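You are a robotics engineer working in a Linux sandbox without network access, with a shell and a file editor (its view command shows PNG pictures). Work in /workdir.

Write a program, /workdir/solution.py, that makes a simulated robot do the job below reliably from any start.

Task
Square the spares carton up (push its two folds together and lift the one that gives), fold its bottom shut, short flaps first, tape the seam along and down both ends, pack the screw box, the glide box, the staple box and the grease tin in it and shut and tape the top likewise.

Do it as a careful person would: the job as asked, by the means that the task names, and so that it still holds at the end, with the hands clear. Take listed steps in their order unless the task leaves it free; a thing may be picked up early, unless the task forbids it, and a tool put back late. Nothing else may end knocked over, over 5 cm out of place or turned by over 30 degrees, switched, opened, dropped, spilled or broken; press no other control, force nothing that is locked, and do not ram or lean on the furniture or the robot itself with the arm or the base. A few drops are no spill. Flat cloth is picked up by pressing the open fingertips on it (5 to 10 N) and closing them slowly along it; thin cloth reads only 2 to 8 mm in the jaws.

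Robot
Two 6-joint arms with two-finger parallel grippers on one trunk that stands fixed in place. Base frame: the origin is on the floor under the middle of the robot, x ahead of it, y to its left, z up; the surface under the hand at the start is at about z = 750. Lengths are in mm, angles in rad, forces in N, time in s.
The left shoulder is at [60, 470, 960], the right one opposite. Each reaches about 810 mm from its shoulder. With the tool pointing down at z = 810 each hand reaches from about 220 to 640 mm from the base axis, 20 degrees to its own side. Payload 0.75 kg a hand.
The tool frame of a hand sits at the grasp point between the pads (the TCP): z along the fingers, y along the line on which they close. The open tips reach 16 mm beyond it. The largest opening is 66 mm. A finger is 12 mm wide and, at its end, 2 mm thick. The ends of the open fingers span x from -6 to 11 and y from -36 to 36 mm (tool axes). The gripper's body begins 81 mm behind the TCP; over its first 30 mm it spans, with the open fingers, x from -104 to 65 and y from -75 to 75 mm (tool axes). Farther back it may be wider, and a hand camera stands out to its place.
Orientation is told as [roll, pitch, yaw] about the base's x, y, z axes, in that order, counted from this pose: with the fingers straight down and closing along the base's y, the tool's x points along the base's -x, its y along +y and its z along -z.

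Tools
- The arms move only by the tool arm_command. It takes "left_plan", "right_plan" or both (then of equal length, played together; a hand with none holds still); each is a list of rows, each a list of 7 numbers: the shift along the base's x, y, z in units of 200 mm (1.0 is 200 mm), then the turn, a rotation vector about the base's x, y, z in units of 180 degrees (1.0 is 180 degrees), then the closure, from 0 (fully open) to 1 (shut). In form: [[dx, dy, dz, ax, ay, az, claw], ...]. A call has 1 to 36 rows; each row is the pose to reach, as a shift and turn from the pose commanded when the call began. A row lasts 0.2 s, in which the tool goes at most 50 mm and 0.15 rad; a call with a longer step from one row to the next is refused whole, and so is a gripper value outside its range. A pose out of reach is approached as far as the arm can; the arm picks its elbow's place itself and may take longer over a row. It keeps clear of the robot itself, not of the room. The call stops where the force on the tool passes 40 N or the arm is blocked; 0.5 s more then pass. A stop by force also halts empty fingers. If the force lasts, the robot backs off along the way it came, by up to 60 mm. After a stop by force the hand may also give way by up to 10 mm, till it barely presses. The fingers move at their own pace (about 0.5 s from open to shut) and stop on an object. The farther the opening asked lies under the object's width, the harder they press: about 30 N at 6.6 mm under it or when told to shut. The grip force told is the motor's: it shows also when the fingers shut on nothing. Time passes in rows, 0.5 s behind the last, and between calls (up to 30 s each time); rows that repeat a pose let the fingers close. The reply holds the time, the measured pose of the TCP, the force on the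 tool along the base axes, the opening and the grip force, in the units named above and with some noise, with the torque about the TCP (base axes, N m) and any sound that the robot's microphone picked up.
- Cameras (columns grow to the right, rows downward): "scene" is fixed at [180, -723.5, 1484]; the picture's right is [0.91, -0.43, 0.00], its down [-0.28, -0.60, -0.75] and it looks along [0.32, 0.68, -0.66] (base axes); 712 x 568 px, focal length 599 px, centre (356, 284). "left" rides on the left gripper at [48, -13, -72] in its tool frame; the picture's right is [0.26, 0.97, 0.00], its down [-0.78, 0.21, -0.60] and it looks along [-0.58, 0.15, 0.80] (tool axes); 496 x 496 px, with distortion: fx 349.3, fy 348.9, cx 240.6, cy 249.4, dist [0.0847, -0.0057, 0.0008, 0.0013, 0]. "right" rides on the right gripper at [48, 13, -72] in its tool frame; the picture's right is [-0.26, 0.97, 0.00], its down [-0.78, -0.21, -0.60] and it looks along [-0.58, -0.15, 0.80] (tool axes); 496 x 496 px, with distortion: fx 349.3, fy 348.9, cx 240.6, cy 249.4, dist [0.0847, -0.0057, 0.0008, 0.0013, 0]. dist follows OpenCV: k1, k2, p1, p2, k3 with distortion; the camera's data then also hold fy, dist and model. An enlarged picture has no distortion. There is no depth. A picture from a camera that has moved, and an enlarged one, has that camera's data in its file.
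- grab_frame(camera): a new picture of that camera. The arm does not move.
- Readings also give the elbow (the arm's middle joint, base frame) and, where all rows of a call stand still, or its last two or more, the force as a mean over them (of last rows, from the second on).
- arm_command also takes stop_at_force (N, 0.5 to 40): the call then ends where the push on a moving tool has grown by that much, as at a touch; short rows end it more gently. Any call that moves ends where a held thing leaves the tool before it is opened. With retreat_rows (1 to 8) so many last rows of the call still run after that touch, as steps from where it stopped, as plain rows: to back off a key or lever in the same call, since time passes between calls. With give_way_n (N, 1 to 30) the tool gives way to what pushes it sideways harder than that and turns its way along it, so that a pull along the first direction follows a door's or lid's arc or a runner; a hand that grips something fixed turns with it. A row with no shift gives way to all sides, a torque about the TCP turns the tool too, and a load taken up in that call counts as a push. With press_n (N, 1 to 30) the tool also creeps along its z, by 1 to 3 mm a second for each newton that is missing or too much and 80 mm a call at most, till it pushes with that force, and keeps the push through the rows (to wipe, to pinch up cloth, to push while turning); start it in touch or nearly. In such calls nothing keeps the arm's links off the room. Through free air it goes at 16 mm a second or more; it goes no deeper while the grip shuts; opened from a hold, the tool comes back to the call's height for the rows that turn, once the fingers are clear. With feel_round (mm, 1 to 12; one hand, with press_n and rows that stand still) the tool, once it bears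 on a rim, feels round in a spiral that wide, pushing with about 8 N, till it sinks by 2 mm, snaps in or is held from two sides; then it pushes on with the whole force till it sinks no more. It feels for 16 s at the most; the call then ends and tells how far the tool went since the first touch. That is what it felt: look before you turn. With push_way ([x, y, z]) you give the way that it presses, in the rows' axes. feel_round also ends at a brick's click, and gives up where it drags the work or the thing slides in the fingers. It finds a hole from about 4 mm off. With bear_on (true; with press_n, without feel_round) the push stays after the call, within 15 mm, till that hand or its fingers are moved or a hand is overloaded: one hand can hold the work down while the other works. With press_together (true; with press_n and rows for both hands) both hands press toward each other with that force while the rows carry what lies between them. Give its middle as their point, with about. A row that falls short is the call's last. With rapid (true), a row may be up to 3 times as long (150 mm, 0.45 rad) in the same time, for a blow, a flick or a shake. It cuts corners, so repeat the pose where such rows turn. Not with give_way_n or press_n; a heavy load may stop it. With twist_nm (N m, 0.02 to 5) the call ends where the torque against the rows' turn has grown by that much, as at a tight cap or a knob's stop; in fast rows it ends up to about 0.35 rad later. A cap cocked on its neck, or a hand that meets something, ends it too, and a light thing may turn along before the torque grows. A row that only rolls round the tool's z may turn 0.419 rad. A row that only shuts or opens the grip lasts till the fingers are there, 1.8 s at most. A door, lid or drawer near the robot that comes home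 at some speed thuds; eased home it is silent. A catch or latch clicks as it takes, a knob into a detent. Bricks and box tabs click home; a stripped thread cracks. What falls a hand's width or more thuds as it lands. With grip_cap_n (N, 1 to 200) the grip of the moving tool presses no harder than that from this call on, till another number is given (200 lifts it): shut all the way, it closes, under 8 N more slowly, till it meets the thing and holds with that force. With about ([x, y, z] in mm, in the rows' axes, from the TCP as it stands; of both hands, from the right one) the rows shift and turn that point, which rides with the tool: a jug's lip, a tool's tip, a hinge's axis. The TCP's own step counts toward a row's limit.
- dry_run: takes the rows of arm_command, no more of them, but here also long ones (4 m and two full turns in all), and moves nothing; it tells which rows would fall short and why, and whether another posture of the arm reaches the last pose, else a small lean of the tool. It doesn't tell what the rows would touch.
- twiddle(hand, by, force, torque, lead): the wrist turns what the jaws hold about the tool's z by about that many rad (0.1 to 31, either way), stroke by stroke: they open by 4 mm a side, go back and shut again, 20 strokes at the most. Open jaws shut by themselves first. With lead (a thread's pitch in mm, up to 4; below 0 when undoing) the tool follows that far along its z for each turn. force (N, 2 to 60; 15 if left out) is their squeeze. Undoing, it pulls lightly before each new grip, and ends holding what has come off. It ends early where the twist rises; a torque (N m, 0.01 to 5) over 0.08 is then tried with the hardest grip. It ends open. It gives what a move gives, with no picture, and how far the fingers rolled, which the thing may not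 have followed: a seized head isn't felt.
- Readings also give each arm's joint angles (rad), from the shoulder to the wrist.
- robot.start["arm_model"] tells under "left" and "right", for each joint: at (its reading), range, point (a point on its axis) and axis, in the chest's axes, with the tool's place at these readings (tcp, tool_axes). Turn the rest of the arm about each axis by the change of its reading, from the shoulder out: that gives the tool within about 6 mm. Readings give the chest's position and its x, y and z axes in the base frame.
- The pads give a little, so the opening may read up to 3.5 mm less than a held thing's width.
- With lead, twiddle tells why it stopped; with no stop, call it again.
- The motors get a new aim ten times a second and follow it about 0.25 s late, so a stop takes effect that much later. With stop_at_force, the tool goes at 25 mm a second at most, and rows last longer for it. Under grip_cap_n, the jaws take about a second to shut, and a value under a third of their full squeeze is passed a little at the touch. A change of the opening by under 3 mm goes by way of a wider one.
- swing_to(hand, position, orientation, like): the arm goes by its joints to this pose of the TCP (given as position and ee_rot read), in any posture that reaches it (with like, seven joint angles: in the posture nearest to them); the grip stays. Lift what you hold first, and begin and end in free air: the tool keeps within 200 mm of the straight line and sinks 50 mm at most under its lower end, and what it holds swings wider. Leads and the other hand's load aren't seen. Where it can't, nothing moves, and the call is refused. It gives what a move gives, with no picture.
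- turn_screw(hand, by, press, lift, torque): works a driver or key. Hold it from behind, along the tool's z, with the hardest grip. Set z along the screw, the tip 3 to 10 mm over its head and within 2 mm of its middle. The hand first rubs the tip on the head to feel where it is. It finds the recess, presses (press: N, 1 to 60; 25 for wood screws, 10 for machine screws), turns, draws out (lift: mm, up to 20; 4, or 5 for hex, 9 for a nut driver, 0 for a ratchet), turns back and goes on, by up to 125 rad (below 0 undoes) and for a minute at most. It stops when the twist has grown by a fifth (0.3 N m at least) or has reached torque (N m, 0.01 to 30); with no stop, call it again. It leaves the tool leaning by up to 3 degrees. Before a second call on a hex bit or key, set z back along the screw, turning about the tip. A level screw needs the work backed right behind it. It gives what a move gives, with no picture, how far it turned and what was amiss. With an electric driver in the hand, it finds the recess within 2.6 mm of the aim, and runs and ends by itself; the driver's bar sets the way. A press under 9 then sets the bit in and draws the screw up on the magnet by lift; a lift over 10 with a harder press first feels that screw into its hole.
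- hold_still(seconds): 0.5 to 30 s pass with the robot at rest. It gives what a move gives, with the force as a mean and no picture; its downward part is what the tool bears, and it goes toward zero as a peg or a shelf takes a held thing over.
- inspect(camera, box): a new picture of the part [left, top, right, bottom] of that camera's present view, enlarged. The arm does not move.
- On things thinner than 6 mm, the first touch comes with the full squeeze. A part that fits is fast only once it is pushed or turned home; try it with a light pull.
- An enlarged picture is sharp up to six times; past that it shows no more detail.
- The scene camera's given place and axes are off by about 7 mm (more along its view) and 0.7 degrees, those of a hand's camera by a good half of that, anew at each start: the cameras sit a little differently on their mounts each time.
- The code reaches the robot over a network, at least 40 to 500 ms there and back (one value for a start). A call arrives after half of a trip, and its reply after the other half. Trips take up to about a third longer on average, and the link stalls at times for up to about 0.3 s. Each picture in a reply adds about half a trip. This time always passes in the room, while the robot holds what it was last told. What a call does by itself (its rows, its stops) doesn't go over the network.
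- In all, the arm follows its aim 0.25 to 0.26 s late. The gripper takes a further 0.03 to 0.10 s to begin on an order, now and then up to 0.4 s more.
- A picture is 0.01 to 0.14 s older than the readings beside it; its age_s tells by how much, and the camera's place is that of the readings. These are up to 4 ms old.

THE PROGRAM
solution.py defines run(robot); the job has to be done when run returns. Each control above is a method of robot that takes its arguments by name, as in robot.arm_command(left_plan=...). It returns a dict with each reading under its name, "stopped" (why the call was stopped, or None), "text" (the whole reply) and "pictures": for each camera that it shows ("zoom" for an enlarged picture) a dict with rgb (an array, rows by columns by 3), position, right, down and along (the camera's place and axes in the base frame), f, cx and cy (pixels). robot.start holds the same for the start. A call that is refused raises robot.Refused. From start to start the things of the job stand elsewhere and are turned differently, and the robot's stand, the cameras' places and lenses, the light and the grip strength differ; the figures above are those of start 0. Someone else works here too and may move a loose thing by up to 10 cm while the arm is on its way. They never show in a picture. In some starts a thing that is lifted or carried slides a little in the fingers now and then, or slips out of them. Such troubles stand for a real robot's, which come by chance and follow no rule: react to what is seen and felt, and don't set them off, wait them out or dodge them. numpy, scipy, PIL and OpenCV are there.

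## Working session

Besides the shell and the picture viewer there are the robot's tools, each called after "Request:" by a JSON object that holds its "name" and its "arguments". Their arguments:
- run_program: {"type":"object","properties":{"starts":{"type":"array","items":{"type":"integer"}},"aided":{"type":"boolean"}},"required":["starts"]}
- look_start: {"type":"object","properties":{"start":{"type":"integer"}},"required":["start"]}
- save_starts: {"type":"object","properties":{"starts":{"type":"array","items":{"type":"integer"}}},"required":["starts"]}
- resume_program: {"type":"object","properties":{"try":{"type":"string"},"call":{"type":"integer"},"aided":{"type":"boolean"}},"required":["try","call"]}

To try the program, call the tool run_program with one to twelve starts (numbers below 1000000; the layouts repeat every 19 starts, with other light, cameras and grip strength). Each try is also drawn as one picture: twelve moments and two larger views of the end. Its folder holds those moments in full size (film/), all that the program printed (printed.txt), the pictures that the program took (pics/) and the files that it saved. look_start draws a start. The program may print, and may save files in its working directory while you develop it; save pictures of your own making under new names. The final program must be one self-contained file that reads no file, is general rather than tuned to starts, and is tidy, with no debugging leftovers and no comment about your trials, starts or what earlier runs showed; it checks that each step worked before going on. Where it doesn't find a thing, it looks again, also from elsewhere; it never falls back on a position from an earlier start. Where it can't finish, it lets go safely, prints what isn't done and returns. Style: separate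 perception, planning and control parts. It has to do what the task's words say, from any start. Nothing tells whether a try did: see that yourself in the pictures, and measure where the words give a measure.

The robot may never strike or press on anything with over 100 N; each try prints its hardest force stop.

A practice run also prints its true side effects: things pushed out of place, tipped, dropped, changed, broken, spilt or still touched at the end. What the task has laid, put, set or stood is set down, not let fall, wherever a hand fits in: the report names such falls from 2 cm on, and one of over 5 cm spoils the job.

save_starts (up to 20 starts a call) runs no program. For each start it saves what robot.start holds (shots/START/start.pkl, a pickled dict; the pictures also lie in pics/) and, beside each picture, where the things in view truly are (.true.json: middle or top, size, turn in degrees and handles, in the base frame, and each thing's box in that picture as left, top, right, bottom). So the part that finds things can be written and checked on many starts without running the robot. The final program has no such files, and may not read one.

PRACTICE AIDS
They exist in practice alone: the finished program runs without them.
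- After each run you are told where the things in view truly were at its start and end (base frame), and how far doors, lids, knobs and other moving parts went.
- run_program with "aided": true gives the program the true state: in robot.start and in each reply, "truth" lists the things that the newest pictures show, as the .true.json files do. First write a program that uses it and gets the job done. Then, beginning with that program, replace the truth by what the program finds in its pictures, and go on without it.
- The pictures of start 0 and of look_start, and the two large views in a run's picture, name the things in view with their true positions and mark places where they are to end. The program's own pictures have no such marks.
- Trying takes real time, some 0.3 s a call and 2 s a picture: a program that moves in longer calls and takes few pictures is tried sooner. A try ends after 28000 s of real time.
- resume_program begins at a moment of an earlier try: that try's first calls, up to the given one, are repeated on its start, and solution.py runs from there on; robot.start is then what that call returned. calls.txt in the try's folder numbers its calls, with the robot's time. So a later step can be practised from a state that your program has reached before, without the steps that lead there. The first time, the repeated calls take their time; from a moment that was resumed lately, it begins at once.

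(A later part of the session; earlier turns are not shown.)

```bash
cd /workdir && cat src/j_job.py
```

```text
# ======================================================================================
# The job
# ======================================================================================

class Job:
    """Each step is tried until a fresh look shows it done."""

    TRIES = 6

    def __init__(self, robot):
        self.arms = Arms(robot)
        self.eyes, self.troubles = Eyes(self.arms), (Trouble, robot.Refused)
        self.carton = self.bench = self.gun = self.gun_home = self.held = None
        self.hoped, self.items, self.packed, self.hold, self.taped = [], {}, [], GUN_HOLD, False

    def steps(self):
        """For each step: its name, what it takes, and what shows that it is done."""
        placed = (self.place, lambda: self.bench.is_work_place(self.carton.pose))
        fold, tape, splay = (self.in_place(work) for work in (self.fold, self.tape, self.splay))
        return [('find the things', self.take_stock, lambda: self.gun and len(self.items) == len(ITEMS)),
                ('square the carton up', self.square_up, lambda: 74 < self.carton.corner < 104),
                ('stand it bottom up', self.roll, lambda: not self.carton.lying),
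                ('place it for folding', *placed),
                ('fold the bottom shut', fold, lambda: self.carton.flaps[2:].min() > 33),
                ('tape the bottom', tape, lambda: self.taped),
                ('lay it on its side', self.roll, lambda: self.carton.lying),
                ('stand it upright', self.roll, lambda: not self.carton.lying),
                ('place it for packing', *placed),
                ('open its flaps wide', splay, lambda: self.carton.flaps[2:].max() < -11),
                *((f'pack the {name}', self.in_place(lambda _, name=name: self.pack(name)), lambda name=name: name in self.packed) for name in STACKS),
                ('fold the top shut', fold, lambda: self.carton.flaps[2:].min() > 33),
                ('tape the top', tape, lambda: self.taped)]

    def in_place(self, work):
        """This work, unless the carton has first to be brought back to where the hands can do it."""
        return lambda count: (work if self.bench.is_work_place(self.carton.pose, 1.6) else self.place)(count)

    def run(self):
        steps = self.steps()
        while steps and self.attempt(*steps[0]):
            steps.pop(0)
        self.let_go()
        print('Not done: ' + ', '.join(step[0] for step in steps) if steps else 'The carton is packed, shut and taped.')

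    def attempt(self, name, work, is_done):
        fresh = True
        for count in range(self.TRIES):
            try:
                if not fresh:
                    self.see_carton()
                if is_done():
                    return True
                work(count)
                self.see_carton()
                fresh = True
            except self.troubles as trouble:
                print(f'Trouble on try {count + 1} to {name}: {trouble}')
                self.let_go()
                fresh = self.carton is None
        return fresh and is_done()

    @property
    def height(self):
        """Where the free air begins."""
        return max([STAND_TOP + 60] + [carton.top + 25 for carton in [self.carton, *self.hoped] if carton])

    def obstacles(self, but=None):
        return [*self.bench.behind, self.gun, *(item for name, item in self.items.items() if name != but and name not in self.packed)]

    def let_go(self):
        """Sets down what is held, and draws the hands back."""
        arms = self.arms
        for count in range(4):
            try:
                empty = [side for side in SIDES if not len(arms.load[side]) or arms.opening(side) < 12]
                arms.load.update(dict.fromkeys(empty, NOTHING))
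                arms.move(*(within_reach(side, arms.pose(side) + vec(-15 * count, 0, 30), 590) for side in SIDES), claw=dict.fromkeys(empty, 0), step=15, grip_cap_n=200)
                for side in set(SIDES) - set(empty):
                    if self.held:
                        self.leave_on_stand(side, *self.held)
                    else:
                        put_gun(arms, self.height, self.gun_home, self.hold)
                return arms.park(self.height)
            except self.troubles as trouble:
                print(f'Trouble in letting go: {trouble}')

    def see_carton(self):
        self.carton = self.eyes.find([*self.hoped, self.carton], self.height, 430, 52, left=0, right=50)
        self.hoped = []
        self.taped = self.carton.flaps.min() > 80 and min(tape_cover(self.carton, self.eyes.pictures) - vec(0.75, 0.5, 0.5)) > 0

    def see_item(self, guess, side):
        self.items[guess.name] = self.eyes.find([guess], self.height, 270, 68, **{side: 0})
        return self.items[guess.name]

    def take_stock(self, count):
        """Calibrates the arms, and finds the carton, the items and the gun."""
        arms, eyes = self.arms, self.eyes
        for side in SIDES:
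            arms.swing(side, SURVEY[0])
        pictures = eyes.survey(self.height - 20, 0.06 * count * (-1) ** count)
        flat = discover(Carton(0, 0, -90, True, False, 2), pictures)
        if not flat or arms.calibration.doubt > 4:
            raise Trouble('the flat carton was not found')
        for _ in range(2):
            arms.calibration.anchor(flat, pictures)
            flat = refine(flat.opened(2), pictures)
        self.carton, self.bench = flat, Bench(flat.opened(90).pose)
        for side, shapes in (('left', [Item(name, 0, 0, TABLE + 3.5) for name in ITEMS]), ('right', [Gun(0, 0, TABLE, 0)])):
            for off in (330, 420, 250):
                pictures += eyes.views(self.height, flat.pose @ vec(END[side] * off - 60, 0, 20), 400, 62, **{side: 0})
                found = {shape.name: discover(shape, pictures) for shape in shapes}
                if all(found.values()):
                    break
            self.gun = found.pop(Gun.name, self.gun)
            self.items.update({name: item for name, item in found.items() if item})

    def square_up(self, count):
        folds, corner = Folds(self.carton, self.bench.free_x, self.obstacles()), self.carton.corner
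        self.hoped = [self.carton.opened(angle) for angle in (85, 65, 45, 20)]
        if corner < 12:
            hands = meet_folds(self.arms, STAND_TOP + 40, folds, (0, -1.2, 1.2)[count % 3])
            self.hoped = [self.carton.opened(90).moved(folds.goal).opened(angle) for angle in (85, 65, 45, 20, 2)]
            lift_fold(self.arms, folds, *hands)
        else:
            meet_corners(self.arms, self.height, folds, corner)
        overbend(self.arms, folds, 30 if corner < 12 else min(corner, 74))

    def roll(self, _):
        rolled = self.carton.rolled()
        way = Carrying(self.carton, self.bench.resting_places(rolled.pose.p[2], rolled.lying), self.obstacles(), self.bench.rolling)
        height, self.hoped = self.height, [rolled.moved(way.goal), self.carton.moved(way.goal)]
        carry(self.arms, height, way)

    def place(self, _):
        goal = self.bench.work_place(self.carton.pose.p[2])
        self.hoped = [self.carton.moved(goal)]
        if self.carton.lower_shut or self.carton.flaps[:2].min() > 70:
            slide(self.arms, self.height, self.carton.pose, goal)
        else:
            carry(self.arms, self.height, Carrying(self.carton, [goal], self.obstacles()))

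    def splay(self, count):
        self.hoped = [self.carton.with_flaps(0, 0, -19, -19)]
        splay_long_flaps(self.arms, self.height, self.carton, 40 + 4 * count)

    def fold(self, _):
        """The long flaps follow only once the short ones are seen to be in."""
        packed, long = bool(self.packed), self.carton.flaps[2:]
        shorts_first = long.max() < 15
        if shorts_first:
            height, self.hoped = self.height, [self.carton.with_flaps(90, 90, *long)]
            fold_short_flaps(self.arms, height, self.carton.pose, packed)
            self.carton = self.eyes.find(self.hoped, height, 430, 52, **({'right': 30} if packed else {'left': 0, 'right': 30}))
            if min(short_flap_angle(self.carton, side, self.eyes.pictures) for side in SIDES[packed:]) < 74:
                raise Trouble('a short flap has not stayed in')
        self.hoped = [self.carton.with_flaps(70 if packed else 88, 88, 47, 47)]
        fold_long_flaps(self.arms, self.height, self.carton, packed and shorts_first)

    def tape(self, count):
        arms, eyes = self.arms, self.eyes
        self.gun = eyes.find([self.gun], self.height, 360, 66, right=0)
        if count == 0 or not self.gun_home:
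            self.gun_home = gun_to_take(self.gun.frame, arms.calibration)
        arms.travel(self.height, right=gun_to_take(self.gun.frame, arms.calibration) @ gun_grip(8) + 55 * Z, hold=1)
        self.held, self.hold = None, GUN_HOLD
        take_gun(arms, gun_to_take(eyes.confirm(self.gun, 'right').frame, arms.calibration))
        strip = Strip(self.carton.pose, self.hold)
        arms.travel(self.height, right=strip.hand(*strip.ABOVE), hold=1)
        strip.hold = self.hold = eyes.hold_on_gun(self.height)
        self.carton = eyes.find([self.carton], self.height, 400, 52, left=0)
        if self.carton.pose.gap(strip.box)[0] > 8:
            raise Trouble('the carton has been moved')
        arms.travel(self.height, right=strip.hand(*strip.NEAR[0]))
        self.hoped = [self.carton.with_flaps(90, 90, 90, 90)]
        lay_strip(arms, self.height, strip)
        arms.move(arms.pose('left') + 100 * Z, arms.pose('right') + 130 * Z)
        arms.move(arms.command('left') + vec(-30, 130, 70), strip.hand(*strip.ABOVE), claw={'left': 0})
        put_gun(arms, self.height, self.gun_home, self.hold)

    def take(self, side, item, hold):
        self.arms.travel(self.height, **{side: item.pose @ hold + 45 * Z}, hold=1)
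        item = self.eyes.confirm(item, side)
        self.held = item.name, hold
        take_item(self.arms, side, item, hold)

    def leave_on_stand(self, side, name, hold):
        hand = on_stand(name, side).pose @ hold
        self.arms.travel(self.height, **{side: hand + 50 * Z})
        self.items[name] = on_stand(name, 'right')
        set_down(self.arms, side, hand, hand + 30 * Z)
        release(self.arms, side, hand + 60 * Z, hand + vec(100, -250 * END[side], 160))

    def pack(self, name):
        """The left hand brings the item to the stand between the arms, and the right one from there into the carton."""
        arms, box = self.arms, self.carton.pose
        if self.items[name].state[2] < STAND_TOP - 30:
            item, hold = pick(self.see_item(self.items[name], 'left'), self.obstacles(but=name))
            self.take('left', item, hold)
            self.leave_on_stand('left', name, hold)
        item, goal = self.see_item(self.items[name], 'right'), in_carton(name, box)
        item.state[3] = -90 + wrap(item.state[3] + 90, 180) * (not item.round)
        hold = item_grip(item, STACKS[name][2])
        self.take('right', item, hold)
        hand, room = goal.pose @ hold, 14 * box.R[:, 0]
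        above = lifted(hand + room, self.height, arms.load['right'])
        arms.travel(self.height, right=above)
        if set_down(arms, 'right', hand, above.toward(hand + room, 0.4), hand + room + 35 * Z) > 14:
            raise Trouble(f'the {name} has caught on something')
        release(arms, 'right', hand + 30 * Z, above)
        self.items[name] = goal
        self.items[name] = self.eyes.confirm(goal, 'right')
        self.packed.append(name)


def run(robot):
    Job(robot).run()
```

```bash
cd /workdir && cat src/i_moves.py
```

```text
# ======================================================================================
# Control: the moves. Height is that of the free air, and box is the standing carton's pose.
# ======================================================================================

def meet_folds(arms, height, folds, higher):
    """Feels for the table beside the folds, and sets the fingertips at their hinges. Gives the commands in the carton's frame."""
    arms.travel(height, folds.left(folds.LEFT - 14, 60), folds.right(folds.RIGHT + 14, 60), claw={'left': 1, 'right': 0})
    arms.move(folds.left(folds.LEFT - 14, 20), folds.right(folds.RIGHT + 14, 20), step=20)
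    arms.touch_down(18, left=folds.left(folds.LEFT - 14, 7.5), right=folds.right(folds.RIGHT + 14, 6.7))
    folds.floor = {'left': (arms.pose('left') @ folds.left_tip)[2] - TABLE - 1.5, 'right': (arms.pose('right') @ folds.RIGHT_TIP)[2] - TABLE - 0.7}
    arms.move(folds.left(folds.LEFT - 14, 12), folds.right(folds.RIGHT + 14, 20), step=10)
    if max(folds.floor.values()) > 4.5:
        raise Trouble('a finger has come down on something other than the table')
    arms.track(folds.left(folds.LEFT - 7, 2.8), folds.right(folds.RIGHT + 7, 9 + higher), again=4, tol=0.9, gain=0.7, step=5)
    arms.move(arms.command('left') + 7 * folds.along, arms.command('right') - 7 * folds.along, step=3)
    return [folds.flat.inv() @ arms.command(side) for side in SIDES]


def lift_fold(arms, folds, left, right):
    """Pushes the folds together, slides the carton clear of what stands behind it, and lifts the right fold."""
    push = 15.0
    arms.together([folds.pinching(left, right, force) for force in np.linspace(0, 9, 5)], step=8, hold=1)
    arms.together([folds.pinching(left, right, 9, 0, folds.flat.toward(folds.goal, share) + rise * Z)
                   for share, rise in ((0.1, 2), (0.4, 3), (0.7, 3), (1, 2), (1, 0))], step=7)
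    folds.flat = folds.goal
    arms.together([folds.pinching(left, right, force) for force in (11, 13, push)], step=8, hold=2)
    flat = folds.span(arms.pose('left'), arms.pose('right'))
    if flat[0] > folds.RIGHT - folds.LEFT - 12:
        arms.together([folds.pinching(left, right, push, rise) for rise in (3, 6, 9, 12, 16, 22, 30, 38, 46, 54, 62)], step=9, hold=1)
        change = folds.span(arms.pose('left'), arms.pose('right')) - flat
        if change[2] > 52 and -8 < change[0] + WIDTH - math.sqrt(max(WIDTH ** 2 - (change[2] + 5) ** 2, 0)) < 4.5:
            return
        arms.together([folds.pinching(left, right, push, rise) for rise in (30, 8)], step=9)
    arms.together([folds.pinching(left, right, force) for force in (push / 2, 0)]
                  + [(folds.flat @ (left + vec(-15, 0, 5)), folds.flat @ (right + vec(15, 0, 5)))], step=9)
    raise Trouble('the fold has not given')


def meet_corners(arms, height, folds, angle):
    """Puts the fingers back on a carton that has stayed half open."""
    left, right = folds.left(folds.LEFT, 4), folds.corner(angle, 0, rise=-4)
    arms.travel(height, left - 14 * folds.along + 25 * Z, right + 20 * folds.along + 25 * Z, claw={'left': 1, 'right': 0})
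    arms.track(left - 8 * folds.along, right + 10 * folds.along, again=2, step=10)


def overbend(arms, folds, first):
    """Takes the end walls from this angle far past square, since they spring back."""
    pushes = [(angle, np.interp(angle, (28, 70), (13, 4.5))) for angle in np.r_[np.arange(first, 77, 4), 78]]
    arms.together([(pushing('left', folds.left(folds.LEFT, 3, max(0, angle - 40) / 4), push * folds.along, folds.left_tip),
                    folds.corner(angle, push)) for angle, push in pushes], step=10)
    arms.go('right', [folds.corner(78, 5, press) for press in (6, 11, 15)], step=4, hold=1)
    arms.go('left', [folds.left(folds.LEFT - 20, 40, 10), folds.left(folds.LEFT - 150, 230, 10)])
    arms.go('right', [folds.corner(angle, np.interp(angle, (90, 115), (5, 2)), np.interp(angle, (100, 125), (15, 6)))
                      for angle in range(81, 136, 3)], step=10, hold=2)
    arms.go('right', [folds.corner(angle, 0, 0, 141 - angle) for angle in range(135, 85, -9)], step=14)


def carry(arms, height, way):
    """Clasps the carton by its end walls and sets it down elsewhere, or rolled over by a quarter."""
    start, end, force = way.start, way.end, 12.0
    arms.travel(height, *(pose + 40 * Z for pose in way.hands(start, 40)), flipped=True, claw=dict.fromkeys(SIDES, 0))
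    arms.together([way.hands(start, 18)])
    arms.track(*way.hands(start, 8), again=1, step=10)
    arms.together([way.pressing(start, f) for f in np.linspace(0, force, 6)], step=8, hold=1)
    if not way.holds(start, arms.pose('left'), arms.pose('right')):
        arms.together([way.hands(start, 0), way.hands(start, 40)], step=14)
        raise Trouble('the carton is not between the hands')
    arms.together([way.pressing(pose, force) for pose in way.over()], step=24, twist=0.09)
    arms.together([way.pressing(pose, force) for pose in way.down()], step=12, hold=1)
    arms.together([way.pressing(end, f) for f in np.linspace(force, 0, 4)] + [way.hands(end, 25)], step=10)
    arms.together([[pose + 50 * Z for pose in way.hands(end, 45)]])


def slide(arms, height, box, goal):
    """Slides the standing carton by its end walls, once folded flaps keep it square."""
    def hands(pose, gap=0, force=0, rise=0):
        return [on_end_wall(pose, side, gap, force) + rise * Z for side in SIDES]

    arms.travel(height, *hands(box, 35, rise=40), claw=dict.fromkeys(SIDES, 0))
    arms.track(*zip(hands(box, 25), hands(box, 8)), again=1, step=14)
    arms.together([hands(box, 0, force) for force in (0, 3, 6, 9)], step=8)
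    arms.together([hands(box.toward(goal, share), 0, 9) for share in np.linspace(0.2, 1, 5)], step=12, hold=1)
    arms.together([hands(goal, 0, force) for force in (6, 3, 0)] + [hands(goal, 25)], step=10)
    arms.move(*hands(goal, 40, rise=50))


def splay_long_flaps(arms, height, carton, angle):
    """Bends both long flaps outward, so that the hand fits between them."""
    box, first = carton.pose, -16 - max(0, carton.flaps[2:].max())
    arms.travel(height, *(inside_long_flap(box, side, first) + 55 * Z for side in SIDES), claw=dict.fromkeys(SIDES, 1))
    arms.track(*([inside_long_flap(box, side, first) + rise * Z for rise in (35, 0)] for side in SIDES))
    arms.move(*([inside_long_flap(box, side, a, np.clip(a / 2, 0, 6)) for a in np.linspace(-8, angle, 7)] for side in SIDES), step=10, hold=1)
    arms.move(*([inside_long_flap(box, side, 20), inside_long_flap(box, side, 0) + 80 * Z] for side in SIDES), step=20)


def fold_short_flaps(arms, height, box, packed):
    """Pushes both short flaps in and pinches them toward their walls, so that they spring back to level.

    Over the stacks there is no room for that: there the left hand stays on its flap."""
    way = [(160, 170, 32), (135, 108, 30), (100, 106, 28), (70, 92, 24), (66, 60, 18), (66, 8, 15)]
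    ways = {side: [on_short_flap(box, side, *point) for point in way] for side in SIDES}
    if packed:
        ways['left'] = [holding_short_flap(box, *point) for point in way[:-1] + [(62, 50, 18)]]
    arms.travel(height, *(ways[side][0] for side in SIDES), claw=dict.fromkeys(SIDES, 0))
    arms.track(*(ways[side][1:] for side in SIDES), step=14)
    if packed:
        arms.go('left', pushing('left', holding_short_flap(box, 62, 46, 18) + arms.lead['left'][:3] * (1, 1, 0), -14 * Z, (3, 33, 16)), step=6)
    sides = SIDES[packed:]
    arms.move(**{side: on_short_flap(box, side, 102, 0, 14, 0) for side in sides}, step=8)
    for closure in (0.68, 0.68, 0):
        with contextlib.suppress(Slip):  # a flap that slides on a pad is taken for a thing that was held
            arms.move(claw=dict.fromkeys(sides, closure))
    arms.move(**{side: [on_short_flap(box, side, *point) for point in ((72, 25, 15), (72, 75, 24), (85, 150, 34))] for side in sides}, step=25)


def fold_long_flaps(arms, height, carton, holding):
    """Bends both at once, so that the pushes cancel, and lets them spring back.

    Where the left hand is holding its short flap, the near long flap goes ahead and takes that one over."""
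    box, first = carton.pose, carton.flaps[2:].min() - 14
    across, leads = box.R[:, 1], dict.fromkeys(SIDES, 0.0)

    def bend(sides, angles):
        for angle in angles:
            force = np.interp(angle - first, (10, 22, 40), (0, 5, 6.5))
            arms.move(**{side: on_long_flap(box + leads[side] * across, side, angle, force) for side in sides}, step=12)
            for side in sides:
                leads[side] += 0.7 * cos(angle) * (on_long_flap(box, side, angle) @ FINGERTIP - arms.pose(side) @ FINGERTIP) @ across

    def begin(*sides):
        outside = {side: on_long_flap(box, side, first) - END[side] * 18 * across for side in sides}
        arms.travel(height, **{side: outside[side] + 50 * Z for side in sides}, claw=dict.fromkeys(sides, 1))
        arms.track(**outside, again=1)
        bend(sides, np.arange(60, first, -7)[::-1])

    if holding:
        begin('right')
        arms.go('left', [holding_short_flap(box, 66, 70, 18), holding_short_flap(box, 85, 160, 32)], step=20)
        begin('left')
    else:
        begin(*SIDES)
    bend(SIDES, (67, 74, 81, 88))
    arms.move(*(on_long_flap(box, side, 35) + 45 * Z for side in SIDES), step=20, hold=1)


def check_grip(arms, side, width):
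    if not width - 5.5 < arms.opening(side) < width + 3:
        raise Slip(f'the {side} hand does not hold it')


def take_gun(arms, gun):
    """From above it, grips the handle lightly and lifts it about the nose, till the handle's end bears on the hand."""
    grip = gun @ gun_grip(8)
    arms.track(right=[grip + 15 * Z, grip], step=12, again=1)
    arms.grip('right', 1, hold=5, grip_cap_n=12)
    check_grip(arms, 'right', 23)
    arms.load['right'] = GUN_HOLD.inv() @ GUN_POINTS
    held, nose = arms.command('right'), gun @ vec(0, 0, -29)
    way = [Pose(held.turned(gun.R[:, 1], angle, nose).p, held.R) for angle in (15, 30, 45)]
    arms.go('right', way + [way[-1] + 50 * Z], step=15, hold=3)
    arms.grip('right', 1, hold=3, grip_cap_n=200)
    check_grip(arms, 'right', 23)


def put_gun(arms, height, gun, hold):
    """Sets the nose down where it lay, and lowers the handle about it."""
    grip, nose = gun @ gun_grip(8), gun @ vec(0, 0, -29)
    slant = math.degrees(math.atan2(hold.R[0, 2], -hold.R[2, 2]))
    way = [Pose(grip.toward(gun @ hold, share).turned(gun.R[:, 1], share * (slant - 8), nose).p, grip.R) for share in np.linspace(1, 0, 6)]
    arms.travel(height, right=way[0] + 100 * Z)
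    arms.track(right=[way[0] + 60 * Z, way[0] + 12 * Z], step=20)
    arms.go('right', way[0], step=6)
    arms.grip('right', 1, hold=2, grip_cap_n=12)
    arms.go('right', way[1:], step=12, hold=1)
    arms.grip('right', 0.3, hold=2, grip_cap_n=200)
    arms.load['right'] = NOTHING
    arms.go('right', arms.command('right') + 100 * Z, claw={'right': 0})


def hold_down(arms, pose, force):
    """From above, the left fingertips come down on the long flaps and bear on them."""
    arms.track(left=[pose + 60 * Z, pose + 25 * Z], step=14, free=Z)
    arms.go('left', [pushing('left', pose, -f * Z, FINGERTIP) for f in (force / 3, force)], step=12, hold=1)


def roll_along(arms, strip, *ways):
    for way in ways:
        arms.go('right', strip.hands(way), step=12)
        strip.steer(way[-1], arms.pose('right'))


def lay_strip(arms, height, strip):
    """The left hand holds the carton down while the roller pushes on an end wall: first ahead of the gun, and then beside it."""
    ahead = finger(strip.box, 'left', (25, 0, strip.TOP), 44)
    arms.travel(height, left=ahead + 85 * Z, claw={'left': 0})
    hold_down(arms, ahead, 16)
    roll_along(arms, strip, strip.NEAR[:2], strip.NEAR[1:], strip.UP[:2], strip.UP[1:], strip.OVER, strip.FIRST_HALF[:2], strip.FIRST_HALF[1:])
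    beside = finger(strip.box, 'left', (62, 35, strip.TOP), 56, swing=-63)
    arms.go('left', arms.pose('left') + 40 * Z, step=15)
    arms.travel(beside.p[2] + 20, left=beside + strip.box.R @ vec(0, 50, 60), claw={'left': 0.4})
    roll_along(arms, strip, strip.SECOND_HALF[:2], strip.SECOND_HALF[1:])
    hold_down(arms, beside, 14)
    roll_along(arms, strip, strip.ROUND[:-1], strip.ROUND[-2:], strip.DOWN[:2], strip.DOWN[1:], strip.CUT[:2], strip.CUT[1:], strip.AWAY)


def take_item(arms, side, item, hold):
    """From above it."""
    hand = item.pose @ hold
    arms.track(**{side: hand + 24 * Z}, again=1, tol=1.5, step=20)
    arms.track(**{side: hand}, step=12)
    arms.grip(side, 1, hold=2)
    check_grip(arms, side, item.size[1])
    arms.go(side, hand + 70 * Z, step=20)
    check_grip(arms, side, item.size[1])
    arms.load[side] = hold.inv() @ block(item.size)


def set_down(arms, side, hand, *approach):
    """Lets go once the load is borne. Tells how far above its place that was."""
    arms.track(**{side: [*approach, hand + 14 * Z]}, step=20, free=Z)
    try:
        arms.touch_down(12, **{side: hand + arms.lead[side][:3] + 9 * Z})
    except Trouble:
        if arms.pose(side).p[2] > hand.p[2] + 8:
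            raise
    return arms.pose(side).p[2] - hand.p[2]


def release(arms, side, *away):
    arms.grip(side, 0, hold=1)
    arms.load[side] = NOTHING
    arms.go(side, away, step=25)
```

```bash
cd /workdir && cat src/f_plan.py src/e_ways.py
```

```text
# ======================================================================================
# Planning: hand poses for each step
# ======================================================================================

class Folds:
    """The two fingertips at the folds of the flat carton, whose frame lies under the middle of its front wall.

    The shut left hand leans away from its fold. The open right hand pushes with its far finger, and has the
    near one over the carton. Goal is where the carton is slid to before it is opened."""

    LEFT, RIGHT = -110.0, 260.0
    RIGHT_TIP = vec(3, -33, 16)

    def __init__(self, carton, free_x, things):
        self.flat = level(*carton.opened(90).pose.p[:2], TABLE, carton.pose.yaw)
        self.goal = level(free_x, self.flat.p[1], TABLE, -90)
        self.floor = {'left': 0.0, 'right': 0.0}

        def cost(choice):
            self.lean, self.swing, self.line = choice
            poses = [frame @ self.flat.inv() @ self.left(self.LEFT - 8, 2) for frame in (self.flat, self.goal)]
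            return (sum(200 * max(0, 0.1 - leeway('left', pose)) + max(0, 12 - clearance(pose, things)) for pose in poses)
                    + 0.2 * self.lean + 0.1 * self.swing - 0.03 * self.line)

        choices = [(lean, swing, line) for lean in (20, 24, 28, 32) for swing in (0, 12, 25) for line in (0, -15, -30)]
        self.lean, self.swing, self.line = min(choices, key=cost)

    @property
    def along(self):
        return self.flat.R[:, 0]

    @property
    def across(self):
        return self.flat.R[:, 1]

    @property
    def left_tip(self):
        return vec(9 if self.swing else 3, -2, 16)

    def left(self, a, z, more_lean=0):
        R = turn(Z, self.swing) @ turn(self.across, -self.lean - more_lean) @ aim(-Z, -self.along)
        return tool_with(self.left_tip, self.flat @ (a, self.line, z + self.floor['left']), R)

    def right(self, a, z, lean=22):
        R = turn(self.across, lean) @ aim(-Z, -self.along)
        return tool_with(self.RIGHT_TIP, self.flat @ (a, self.line, z + self.floor['right']), R)

    def corner(self, angle, push, press=0.0, rise=0.0):
        """The right fingertip in the upper right corner when the end walls stand at this angle, pushing left and down."""
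        share = np.clip((angle - 40) / 38, 0, 1)
        pose = self.right(LENGTH / 2 + WIDTH * cos(angle), CARD + WIDTH * sin(angle) - 1.5 * share + rise, 22 - 16 * share)
        return pushing('right', pose, -push * self.along - press * Z, self.RIGHT_TIP)

    def pinching(self, left, right, force, rise=0.0, frame=None):
        """The commands by which hands that touch the folds in these poses of the carton's frame push, and lift the right fold."""
        frame, shorter = frame or self.flat, WIDTH - math.sqrt(WIDTH ** 2 - rise ** 2)
        return (pushing('left', frame @ left, frame.R @ vec(force, 0, -force / 10), self.left_tip),
                pushing('right', frame @ (right + vec(-shorter, 0, rise)), -force * frame.R[:, 0], self.RIGHT_TIP))

    def span(self, left, right):
        """The line from the left fingertip to the right one, in the carton's axes."""
        return (right @ self.RIGHT_TIP - left @ self.left_tip) @ self.flat.R


class Clasp:
    """An open hand with its fingertips on its end wall of the carton, the wrist flipped.

    The hand stands out from the wall toward the slant: 0 is up, and below 0 toward the robot."""

    EDGE, LEAN = vec(-3, 0, 16), 32

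    def __init__(self, side, slant, spot):
        self.side, self.outward, self.spot = side, vec(0, sin(slant), cos(slant)), vec(0, *spot)

    def hand(self, carton, gap=0):
        inward = -END[self.side] * X
        R = aim(inward * cos(self.LEAN) - self.outward * sin(self.LEAN), np.cross(self.outward, inward))
        return carton @ tool_with(self.EDGE, self.spot - (LENGTH / 2 + CARD + gap) * inward, R)

    def pressing(self, carton, force):
        return pushing(self.side, self.hand(carton), -END[self.side] * force * carton.R[:, 0], self.EDGE)

    def hardship(self, carton, things):
        """Grows where the hand comes near the table, the stand, these things or the ends of its reach."""
        return sum(300 * max(0, 0.2 - leeway(self.side, pose, True)) + max(0, 18 - clearance(pose, [STAND, *things]))
                   + max(0, TABLE + 18 - (pose @ HAND_POINTS)[:, 2].min()) for pose in (self.hand(carton), self.hand(carton, 25)))


class Bench:
    """The free strip of the table, known from where the flat carton lay. Behind it stand low things, and then tall ones."""

    def __init__(self, flat):
        self.free_x = max(flat.p[0] - 38, 312)
        self.work_x = np.clip(self.free_x, 320, 382)
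        self.rolling = level(self.work_x + 20, -135, TABLE + 168, -92)
        self.behind = [SimpleNamespace(pose=level(flat.p[0] + front + 200, 0, TABLE, 0), size=vec(400, 2000, 2 * height))
                       for front, height in ((115, 75), (240, 350))]

    def work_place(self, z):
        """The seam points at the left shoulder: so the right arm can take the tape gun over both ends."""
        return level(self.work_x, -150, z, -50)

    def resting_places(self, z, lying):
        """Where a roll may end: turned toward the work place, unless another roll follows."""
        return [level(self.work_x, y, z, yaw) for yaw in ((-88, -70) if lying else (-70, -88)) for y in (-140, -170, -200)]

    def is_work_place(self, box, slack=1.0):
        """Its room for the gun counts too: that sticks out beyond the right end, toward the tall things."""
        place = self.work_place(box.p[2])
        room_lost = max(0, (box @ (300 * X) - place @ (300 * X))[0])
        return np.all(np.abs([*(box.p - place.p)[:2], box.yaw - place.yaw, room_lost]) < slack * vec(14, 20, 6, 20))


class Carrying:
    """The way of the clasped carton to the best of some goals. With a place to roll at, its near side comes to the top."""

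    def __init__(self, carton, goals, things, rolling=None):
        self.start, self.rolling = carton.pose, rolling
        spot = (-15, 30) if carton.lying else (-25 if rolling else 0, 10)
        slants = (-45, -55, -35, -65) if rolling else (-35, -45, -25, -10, 5, 20, 35)
        costs = {}
        for i, goal in enumerate(goals):
            picks = [min((2 * j + sum(Clasp(side, slant, spot).hardship(pose, things) for pose in (self.start, self.rolled(goal, 1))), slant)
                         for j, slant in enumerate(slants)) for side in SIDES]
            costs[goal, picks[0][1], picks[1][1]] = 2 * i + picks[0][0] + picks[1][0]
        self.goal, *slants = min(costs, key=costs.get)
        self.clasps = [Clasp(side, slant, spot) for side, slant in zip(SIDES, slants)]
        self.end = self.rolled(self.goal, 1)

    def hands(self, carton, gap):
        return [clasp.hand(carton, gap) for clasp in self.clasps]

    def pressing(self, carton, force):
        return [clasp.pressing(carton, force) for clasp in self.clasps]

    @staticmethod
    def holds(carton, left, right):
        """Whether the fingertips are as far apart as the end walls."""
        return abs((right @ Clasp.EDGE - left @ Clasp.EDGE) @ carton.R[:, 0] - LENGTH - 2 * CARD) < 16

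    def rolled(self, pose, share):
        return Pose(pose.p, pose.R @ turn(X, -90 * share)) if self.rolling else pose

    def over(self):
        height = self.rolling.p[2] if self.rolling else self.start.p[2] + 15
        first, last = (pose + (height - pose.p[2]) * Z for pose in (self.start, self.end))
        rolls = [self.rolled(self.rolling, share) for share in np.linspace(0, 1, 7)] if self.rolling else []
        corners = [self.start, first, *rolls, last]
        return [a.toward(b, share) for a, b in zip(corners, corners[1:])
                for share in np.linspace(0, 1, 2 + int(a.gap(b)[1] / 0.1 + a.gap(b)[0] / 60))[1:]]

    def down(self):
        return [self.over()[-1].toward(self.end, share) for share in (0.3, 0.6, 0.85, 1)]


def finger(box, side, at, lean, roll=0, tip=0, swing=0, tilt=0):
    """A fingertip over the standing carton, the hand leaning back over its own end.

    The place is given toward the hand's own end, toward its own long flap (left: far, right: near) and up from the
    walls' middle. Unrolled, the jaws close across the seam; tip picks the finger of open jaws."""
    end = END[side]
    inward = -end * turn(Z, swing) @ box.R[:, 0]
    R = aim(inward * sin(lean) - Z * cos(lean), np.cross(Z, inward)) @ turn(Z, roll) @ turn(Y, -tilt)
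    return tool_with((3, tip, 16), box @ (end * at[0], -end * at[1], at[2]), R)


def on_short_flap(box, side, a, z, lean, tip=33):
    """Jaws that close along the seam, with the inner fingertip, or the middle of both, at this place."""
    return finger(box, side, (a, -16, z), lean, 90, tip, 0, 12)


def on_end_wall(box, side, gap, force):
    """The open hand high on its end wall, at this gap from it or pushing with this force."""
    pose = finger(box, side, (LENGTH / 2 + CARD + 5 + gap, 0, 22), 40)
    return pushing(side, pose, -END[side] * force * box.R[:, 0], FINGERTIP)


def holding_short_flap(box, a, z, lean):
    """The left hand on its short flap, out of the near long flap's way."""
    return finger(box, 'left', (a, 15, z), lean, 90, 33)


def on_long_flap(box, side, angle, force=0.0):
    """The shut hand where it bends its long flap to this angle; it is swung outward, so that only its tip touches."""
    pose = finger(box, side, (-3, 77 - 57 * sin(angle), 50 + 57 * cos(angle)), 48, swing=-28)
    return pushing(side, pose, force * (box.R @ vec(0, END[side] * cos(angle), -sin(angle))), FINGERTIP)


def gun_grip(slant):
    """The right hand on the gun's handle, in the gun's frame; the fingers slant toward the nose."""
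    return Pose((-200, 33, -4), turn(Y, -slant) @ turn(Z, 180) @ TOOL_DOWN)


GUN_HOLD = gun_grip(46.5) + vec(0, -0.5, -9)  # once the gun has sagged against the hand
GUN_POINTS = block((310, 125, 58), (-141.5, 50.5, 0))


def gun_to_take(gun, calibration):
    """The gun's frame, turned about the grip as far as it takes to keep the wrist off its stop."""
    def cost(frame):
        roll = calibration.readings('right', frame @ gun_grip(8), False)[5]
        return frame.gap(gun)[1] + 10 * max(0, abs(roll) - 2.98)

    return min((gun.turned(Z, angle, gun @ gun_grip(8).p) for angle in range(-14, 15)), key=cost)


class Strip:
    """The way of the gun's roller: up the right end wall, along the seam and down the left end wall.

    A way point holds the roller's place along the seam and over the top, the gun's lean toward the right end,
    and the roller's push along the seam and upward. At each corner the roller eases off and clears the edge."""

    TOP, WALL = 48 + CARD, LENGTH / 2 + CARD + 12
    PLAY = {1: vec(-3.5, -1, 9), -1: vec(12, -6.5, -9)}  # degrees by which the gun turns between the pads, either way

    ABOVE = (20, 110, 0)
    NEAR = [(WALL + 42, 0, 23, 0, 0), (WALL + 25, -30, 23, 0, 0), (WALL + 10, -43, 23, 0, 0)]
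    UP = [(WALL, -45, 23, 0, 0), (WALL, -45, 23, -6.5, 0), (WALL, -20, 23, -6.5, 1), (WALL, 2, 23, -4, 1)]
    OVER = [UP[-1], (WALL, 28, 18, -1, 1), (108, 28, 2, -0.5, 0), (90, 18, -4, -0.5, 0)]
    FIRST_HALF = [OVER[-1], (78, 12, -9, -0.5, -9), (24, 12, -9, -0.5, -9)]
    SECOND_HALF = [FIRST_HALF[-1], (-88, 12, -9, -0.5, -9), (-100, 12, -9, -0.5, -6)]
    ROUND = [SECOND_HALF[-1], (-116, 20, -12, 0, 0), (-WALL - 14, 16, -50, 0, 0), (-WALL - 10, -12, -54, 0, 0), (-WALL, -18, -54, 6.5, 0)]
    DOWN = [ROUND[-1], (-WALL, -36, -54, 6.5, 0), (-WALL, -64, -54, 6.5, 0)]
    CUT = [DOWN[-1], (-WALL, -64, -42, 6, 0), (-WALL, -54, -32, 5, 0)]
    AWAY = [CUT[-1], (-WALL - 30, -50, -30, 0, 0)]

    def __init__(self, box, hold):
        self.box, self.hold, self.lead = box, hold, np.zeros(3)

    def gun(self, a, z, lean):
        """Aimed beyond the seam by as much as the loaded gun hangs toward the hand."""
        nose, back = vec(-sin(lean), 0, -cos(lean)), vec(cos(lean), 0, -sin(lean))
        beyond = np.interp(a, (-self.WALL, -100, 100, self.WALL), (12, 7, 7, 0))
        return self.box @ Pose((a, beyond, self.TOP + z), np.column_stack([nose, back, np.cross(nose, back)]))

    def bearing(self, a, z, lean, push=0.0, lift=0.0):
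        """Where the hand is while the roller pushes. The gun is canted so that its handle stays against the hand."""
        gun, force = self.gun(a, z, lean), self.box.R @ vec(push, 0, lift)
        gun = gun.turned(gun.R[:, 1], 1.5, gun.p)
        grip = gun @ self.hold.p
        torque = np.cross(gun.p - grip, force + 2.0 * Z) @ gun.R[:, 2] / 1000
        play = self.PLAY[1 if torque < 0 else -1]
        return gun.turned(gun.R @ play, -np.linalg.norm(play) * math.tanh(abs(torque) / 0.8), grip) @ self.hold

    def hand(self, a, z, lean, push=0.0, lift=0.0):
        pose = self.bearing(a, z, lean, push, lift) + self.box.R @ self.lead
        return pushing('right', pose, self.box.R @ vec(push, 0, lift), self.hold.inv().p)

    def steer(self, point, hand):
        """Leads the hand by what it has lagged at this way point, but for the way in which the roller presses."""
        roller = self.hold.inv().p
        lag = (self.bearing(*point) @ roller - hand @ roller) @ self.box.R
        self.lead = np.clip(self.lead + 0.7 * lag * (abs(point[3]) < 3, 1, abs(point[4]) < 3), -25, 25)

    def hands(self, way):
        way = np.array(way, float)
        return [self.hand(*point) for a, b in zip(way, way[1:])
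                for point in np.linspace(a, b, 2 + int(np.linalg.norm((b - a) * (1, 1, 2.5, 4, 2)) / 8))[1:]]


def inside_long_flap(box, side, angle, force=0.0):
    """The shut hand where it bends its long flap outward by this angle."""
    pose = finger(box, side, (-END[side] * 30 - 13, 72 + 60 * sin(angle), 48 + 60 * cos(angle)), 40)
    return pushing(side, pose, force * (box.R @ vec(0, -END[side] * cos(angle), -sin(angle))), FINGERTIP)


def item_grip(item, slant=0):
    """The hand on the item's top, in the item's frame: the jaws close across it, the hand leans back along it."""
    return Pose((0, 0, item.size[2] / 2 - 1), turn(Y, slant) @ turn(Z, 180) @ TOOL_DOWN)


def pick(item, things):
    """The item, turned to suit the left arm, and that hand's hold on it."""
    costs = {}
    for yaw in range(0, 360, 15 if item.round else 180):
        for slant in (0, 12, -12, 24, -24):
            turned, hold = item.moved(item.pose @ level(0, 0, 0, yaw)), item_grip(item, slant)
            hands = [turned.pose @ hold, turned.pose @ hold + 60 * Z, on_stand(item.name, 'left').pose @ hold]
            costs[turned, hold] = (0.3 * abs(slant) + 3 * abs(posture('left', hands[0])[5])
                                   + sum(200 * max(0, 0.25 - leeway('left', hand)) for hand in hands)
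                                   + max(0, 15 - clearance(hands[0], things)) + 3 * max(0, 8 - clearance(hands[0], things, FINGER_POINTS)))
    return min(costs, key=costs.get)


def on_stand(name, side):
    """The item on the stand between the arms, where the left hand leaves it for the right one; turned as this hand takes it."""
    return Item(name, 125, 0, STAND_TOP, -90 * END[side])


# The items make two stacks, which leave the right end free for its short flap to be bent in.
# For each: its place along the seam, the height of what it rests on, and the hand's slant.
STACKS = {'glide box': (-69, 7.5, 15), 'screw box': (12, 6, 3), 'staple box': (-64, 62.5, 15), 'grease tin': (5, 41, 3)}


def in_carton(name, box):
    along, floor, _ = STACKS[name]
    return Item(name, *(box @ vec(along, 0, 0))[:2], TABLE + floor, box.yaw)


# ======================================================================================
# Planning: ways through free air, and places to look from
# ======================================================================================

HAND_POINTS = np.array([(x, y, z) for x in (-33, 0, 38) for y in np.linspace(-75, 75, 9) for z in (-78, -103)]
                       + [(65, y, z) for y in (-25, 0, 25) for z in (-72, -95)]
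                       + [(-108, y, z) for y in (-25, 25) for z in (-100, -143)]
                       + [(x, y, z) for x in (-35, 35) for y in (-35, 35) for z in (-140, -200, -240)], float)
FINGER_POINTS = np.array([(x, y, z) for x in (-6, 11) for y, z in ((-36, 16), (36, 16), (-42, -10), (42, -10))], float)
FINGERTIP = vec(3, 0, 16)
STAND_TOP = 832.0
STAND = SimpleNamespace(pose=level(-135, 0, STAND_TOP - 50, 0), size=vec(600, 1400, 100))
NOTHING = np.zeros((0, 3))
PARKED = (0.55, -0.35, 1.7)
SURVEY = [(0.8, -0.05, 2.1, -1.35, 0.55, -0.55), (1.0, -0.5, 2.35, -1.35, 0.55, -1.65), (0.75, 0.15, 1.2, -0.5, 1.45, -2.05),
          (0.65, 0.4, 0.85, -0.05, 1.9, 0.35), (0.25, -0.2, 2.1, 1.1, 1.1, 0.25), (0.2, 0.45, 1.15, 1.2, 1.65, 1.15),
          (-0.65, -0.25, 2.2, 1.15, 1.2, 2.25), (-0.45, 0.2, 1.45, 1.1, 1.75, 0.7)]


def clearance(pose, things, points=HAND_POINTS):
    """How far the hand's body keeps from these things."""
    gaps = [np.abs(thing.pose.inv() @ (pose @ points)) - thing.size / 2 for thing in things]
    return min([(np.linalg.norm(np.maximum(d, 0), axis=1) + np.minimum(d.max(1), 0)).min() for d in gaps], default=99)


def lifted(pose, height, load):
    """The pose, raised till all of the hand and its load is above this height."""
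    return pose + max(0, height - (pose @ np.r_[HAND_POINTS, FINGER_POINTS, load])[:, 2].min()) * Z


def way_over(side, start, end, flipped, height, load):
    """Straight up to this height, across with an even run of the joints, and straight down."""
    first, last = (within_reach(side, lifted(pose, height, load), 598) for pose in (start, end))
    a, b, way = posture(side, first, flipped), posture(side, last, flipped), []
    for q in np.linspace(a, b, 2 + int(np.max(np.abs(b - a) * (2, 2, 2, 1, 1, 1)) / 0.2))[1:-1]:
        for _ in range(3):
            q[:3] = posture(side, lifted(forward(side, q), height, load))[:3]
        way.append(forward(side, q))
    return [first, *way, last, end]


def viewpoint(side, mount, target, distance, dip, around=0):
    """The upright hand whose camera sees the target over the fingertips, from its shoulder's side or so far round it."""
    heading = turn(Z, around) @ unit((target - SHOULDER[side]) * (1, 1, 0))
    sight = heading * cos(dip) - Z * sin(dip)
    R = aim(sight, np.cross(Z, heading)) @ aim(mount.R @ vec(0, -0.2, 1), Y).T
    return within_reach(side, Pose(target - distance * sight - R @ mount.p, R), 585)
```

```bash
cd /workdir && cat src/g_arms.py src/h_eyes.py; cat runs/082_start49/log.txt | cut -c1-220 | head -60
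```

```text
# ======================================================================================
# Control: the arms
# ======================================================================================

class Arms:
    """Moves the hands in true coordinates: undoes the zero errors and the joints' lag, and makes the rows."""

    LAG = 6.3e-5  # rad by which a rising joint trails its command, for each mm of lever on it

    def __init__(self, robot):
        self.robot, self.last = robot, robot.start
        self.calibration = Calibration(robot.start)
        self.sent, self.aim, self.rising, self.lead, self.flipped = {}, {}, {}, {}, {}
        self.claw, self.load, self.astray = dict.fromkeys(SIDES, 0.0), dict.fromkeys(SIDES, NOTHING), set()
        for side in SIDES:
            self._rest(side)

    def _rest(self, side):
        """Takes the readings for the command, which is then known only roughly."""
        self.astray.add(side)
        self.sent[side], self.aim[side] = read_pose(self.last, side), joint_angles(self.last, side)
        self.rising[side], self.lead[side], self.flipped[side] = np.zeros(2), np.zeros(6), self.aim[side][4] < 0

    def _take_reply(self, reply):
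        self.last = reply
        why = reply['stopped'] or next((key for key in reply if 'out of reach' in key), None)
        if why:
            for side in SIDES:
                self._rest(side)
            raise (Slip if 'left the tool' in str(why) else Trouble)(why)

    def pose(self, side):
        return self.calibration.hand(side, joint_angles(self.last, side))

    def command(self, side):
        return self.calibration.hand(side, self.aim[side])

    def opening(self, side):
        return self.last[side + '_opening']

    def look(self, side):
        data = self.robot.grab_frame(camera=side)['pictures'][side]
        joints = posture(side, camera_pose(data) @ self.calibration.mount[side].inv(), self.flipped[side])
        return self.calibration.place(Picture(data, side, joints, self.opening(side)))

    def swing(self, side, joints):
        """Goes to these readings of the joints, and so gives the command a known value."""
        goal = forward(side, joints)
        angles = Rotation.from_matrix(goal.R @ TOOL_DOWN).as_euler('xyz')
        self._take_reply(self.robot.swing_to(hand=side, position=goal.p.tolist(), orientation=angles.tolist(),
                                             like=np.insert(joints, 2, 0).tolist()))
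        self._rest(side)
        self.sent[side], self.aim[side] = goal, np.array(joints, float)
        self.astray.remove(side)

    def _lead_rising_joints(self, side, pose):
        """The command that takes the hand on to this pose."""
        q = self.calibration.readings(side, pose, self.flipped[side])
        self.rising[side] = np.clip(self.rising[side] - (q - self.aim[side])[1:3] / 0.004, 0, 1)
        self.aim[side] = q
        lever = (pose.p - 110 * pose.R[:, 2] - SHOULDER[side])[:2] @ vec(math.cos(q[0]), END[side] * math.sin(q[0]))
        levers = vec(lever, lever - 59.5 * math.cos(q[1]) - 300 * math.sin(q[1]))
        return forward(side, np.clip(q - np.r_[0, self.LAG * levers * self.rising[side], 0, 0, 0], *JOINT_RANGE.T))

    @staticmethod
    def _divide(ways, step, twist):
        """Cuts ways of equal length, each with its start, into even steps."""
        steps = {side: [] for side in ways}
        for i in range(len(next(iter(ways.values()))) - 1):
            gaps = [way[i].gap(way[i + 1]) for way in ways.values()]
            n = max(1, math.ceil(max(max(d / step, a / twist) for d, a in gaps)))
            for side, way in ways.items():
                steps[side] += [way[i].toward(way[i + 1], (k + 1) / n) for k in range(n)]
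        return steps

    def _row(self, side, pose):
        base = self.sent[side]
        return np.round(np.r_[(pose.p - base.p) / 200, rotvec(pose.R @ base.R.T) / math.pi, self.claw[side]], 8).tolist()

    @staticmethod
    def _ways(left, right):
        return {side: [way] if isinstance(way, Pose) else list(way) for side, way in zip(SIDES, (left, right)) if way is not None}

    def move(self, left=None, right=None, step=36.0, twist=0.125, claw=None, hold=0, **options):
        """Both hands pass their way points together, and then stand still for so many rows."""
        ways = self._ways(left, right)
        self.lead.update({side: np.zeros(6) for side in ways})
        self.claw.update(claw or {})
        for side in claw or {}:
            ways.setdefault(side, [self.command(side)])
        count = max(len(way) for way in ways.values())
        rows = self._divide({s: [self.command(s)] + way + way[-1:] * (count - len(way)) for s, way in ways.items()}, step, twist)
        rows = self._divide({s: [self.sent[s]] + [self._lead_rising_joints(s, pose) for pose in r] for s, r in rows.items()}, 49, 0.148)
        rows = {s: r + r[-1:] * hold for s, r in rows.items()}
        while next(iter(rows.values())):
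            n = min(next((k for k, pose in enumerate(r[:36]) if self.sent[s].gap(pose)[1] > 2.9), 36) for s, r in rows.items())
            self._take_reply(self.robot.arm_command(**{s + '_plan': [self._row(s, pose) for pose in r[:n]] for s, r in rows.items()}, **options))
            self.sent.update({s: r[:n][-1] for s, r in rows.items()})
            rows = {s: r[n:] for s, r in rows.items()}

    def together(self, pairs, **options):
        self.move(*zip(*pairs), **options)

    def go(self, side, way, **options):
        self.move(**{side: way}, **options)

    def grip(self, side, closure, **options):
        self.move(claw={side: closure}, **options)

    def travel(self, height, left=None, right=None, flipped=False, **options):
        """Goes to the goals over all that is below this height. Wrists flip with the arms drawn back."""
        goals = {side: goal for side, goal in zip(SIDES, (left, right)) if goal}
        flipping = [side for side in goals if self.flipped[side] != flipped]
        if flipping:
            pitch = 0.4 if flipped else -0.4
            self.travel(height, **{side: forward(side, (*PARKED, 0, pitch, 0)) for side in flipping}, flipped=not flipped)
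            for side in flipping:
                self.swing(side, (*PARKED, 0, -pitch, 0))
        for side in sorted(self.astray & set(goals)):
            self.go(side, within_reach(side, lifted(self.command(side), height + 15, self.load[side]), 580))
            self.swing(side, self.aim[side])
        self.move(**{side: way_over(side, self.command(side), goal, flipped, height, self.load[side]) for side, goal in goals.items()}, **options)

    def track(self, left=None, right=None, gain=0.9, again=0, tol=2.0, free=0 * Z, **options):
        """Passes the way points one by one, each led by what the readings have lagged so far, but for the free direction."""
        ways = self._ways(left, right)
        count, leads = len(next(iter(ways.values()))), {side: self.lead[side] for side in ways}
        for i in range(count + again):
            aims, worst = {side: way[min(i, count - 1)] for side, way in ways.items()}, 0
            self.move(**{side: Pose(q.p + leads[side][:3], spin(leads[side][3:]) @ q.R) for side, q in aims.items()}, **options)
            for side, goal in aims.items():
                now = self.pose(side)
                miss = goal.p - now.p - free * ((goal.p - now.p) @ free)
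                lead = leads[side] + gain * np.r_[miss, 0.7 * rotvec(goal.R @ now.R.T)]
                self.lead[side] = leads[side] = np.clip(lead, *np.outer((-1, 1), [30] * 3 + [0.1] * 3))
                worst = max(worst, np.linalg.norm(miss))
            if i >= count - 1 and worst < tol:
                break

    def touch_down(self, depth, **starts):
        """Lowers the hands from these commands till each is held up."""
        for down in range(0, depth + 1, 3):
            self.move(**{side: pose - down * Z for side, pose in starts.items()}, step=4, hold=1)
            starts = {side: pose for side, pose in starts.items() if self.pose(side).p[2] - self.command(side).p[2] < 2.5}
            if not starts:
                return
        raise Trouble('no ground was felt')

    def park(self, height):
        for side in SIDES:
            self.travel(height, **{side: forward(side, (*PARKED, 0, 0.5, 0))})


# ======================================================================================
# Control: looking
# ======================================================================================

class Eyes:
    """Takes the hands to where their cameras see a thing, and finds it. Height is that of the free air."""

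    ANGLES = [(0, 1.0), (-22, 1.1), (10, 1.2)]  # how far round the thing each new look is, and how much farther off

    def __init__(self, arms):
        self.arms, self.pictures = arms, []

    def survey(self, height, shift=0.0):
        """Pictures of the table from many postures, to which the calibration is then fitted."""
        self.pictures = []
        for joints in SURVEY:
            self.arms.travel(height, *(forward(side, np.add(joints, shift)) for side in SIDES), claw=dict.fromkeys(SIDES, 0), hold=1)
            self.pictures += [self.arms.look(side) for side in SIDES]
        self.arms.calibration.fit(self.pictures)
        return self.pictures

    def views(self, height, target, distance, dip, **arounds):
        goals = {side: viewpoint(side, self.arms.calibration.camera[side], target, distance, dip, around) for side, around in arounds.items()}
        self.arms.travel(height, **{side: lifted(goal, height, NOTHING) for side, goal in goals.items()}, claw=dict.fromkeys(goals, 0), hold=1)
        return [self.arms.look(side) for side in goals]

    def find(self, guesses, height, distance, dip, least=1, **arounds):
        """Looks from so many places at least, and from more where the thing isn't surely seen."""
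        self.pictures, found = [], None
        for count, (more, farther) in enumerate(self.ANGLES, 1):
            target = (found or guesses[0]).pose.p
            self.pictures += self.views(height, target, distance * farther, dip, **{side: a + more for side, a in arounds.items()})
            found = recognise(guesses, self.pictures)
            if found and count >= least and (count > 1 or found.match > found.marks[1]):
                return found
        raise Trouble(f'the {guesses[0].name} was not found')

    def confirm(self, shape, side):
        """The thing as this hand sees it from where it is, provided that it is still in its place."""
        self.pictures = [self.arms.look(side)]
        seen = refine(shape, self.pictures)
        if seen.match < 0.8 * shape.marks[0] or shape.pose.gap(seen.pose)[0] > 14:
            raise Trouble(f'the {shape.name} is not where it was seen')
        return seen

    def hold_on_gun(self, height):
        """How the right hand holds the gun, as the left camera sees it."""
        guess = HeldGun(self.arms.pose('right'), GUN_HOLD)
        self.pictures = []
        for around in (-25, 20):
            self.pictures += self.views(height, guess.frame @ vec(-130, 45, 0), 340, 25, left=around)
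        gun = refine(guess, self.pictures, (24, 16, 10, 6, 4, 3, 3))
        if gun.match < gun.marks[0]:
            raise Trouble('the tape gun does not sit in the hand as it should')
        return gun.hold


== find the things 0 t=0 c=0
    survey doubt 2.4 t=41 c=26
    disc carton [371,-179,751,-91,2,0,0,0,0] m=0.73 d=0.3 Lo | true 368,-181,756 yaw -92 
    disc glide box [269,219,754,6] m=0.68 d=0.5 | true 270,216,781 yaw 186
    disc screw box [383,139,755,6] m=0.68 d=0.4 | true 384,136,771 yaw 186
    disc staple box [370,231,755,6] m=0.74 d=0.4 | true 372,227,768 yaw 186
    disc grease tin [279,128,753,-4] m=0.75 d=0.6 | true 280,125,774 yaw 96
    disc tape gun [405,-570,750,1] m=0.88 d=0.9 | true 396,-570,779 yaw 0.0
    see carton [371,-178,750,-91,2,0,0,0,0] m=0.74 d=0.4 Lo | true 368,-181,756 yaw -92  t=76 c=33
    see carton [371,-178,750,-91,2,0,0,0,0] m=0.72 d=0.3 Lo | true 368,-181,756 yaw -92  t=80 c=36
== square the carton up 0 t=80 c=36
    lift_fold done  [0.8, 1.6] t=108 c=53
    overbend done   t=124 c=59
    see carton [334,-112,750,-90,78,-1,-2,-1,0] m=0.86 d=0.4 Lo | true 332,-114,827 yaw -91 lw78 t=131 c=63
== stand it bottom up 0 t=131 c=63
    carry done   t=166 c=75
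    see NOTHING carton [334,-140,750,-70,78,0,0,0,0] m=0.00 d=0.0 So t=182 c=82
    see NOTHING carton [334,-140,750,-70,78,0,0,0,0] m=0.00 d=0.0 So t=187 c=85
    see NOTHING carton [334,-140,750,-70,78,0,0,0,0] m=0.00 d=0.0 So t=194 c=88
    see NOTHING carton [334,-140,750,-70,78,0,0,0,0] m=0.00 d=0.0 So t=215 c=94
    see NOTHING carton [334,-140,750,-70,78,0,0,0,0] m=0.00 d=0.0 So t=220 c=97
    see NOTHING carton [334,-140,750,-70,78,0,0,0,0] m=0.00 d=0.0 So t=228 c=100
    see NOTHING carton [334,-140,750,-70,78,0,0,0,0] m=0.00 d=0.0 So t=249 c=106
    see NOTHING carton [334,-140,750,-70,78,0,0,0,0] m=0.00 d=0.0 So t=254 c=109
    see NOTHING carton [334,-140,750,-70,78,0,0,0,0] m=0.00 d=0.0 So t=261 c=112
END t=282 c=118
```

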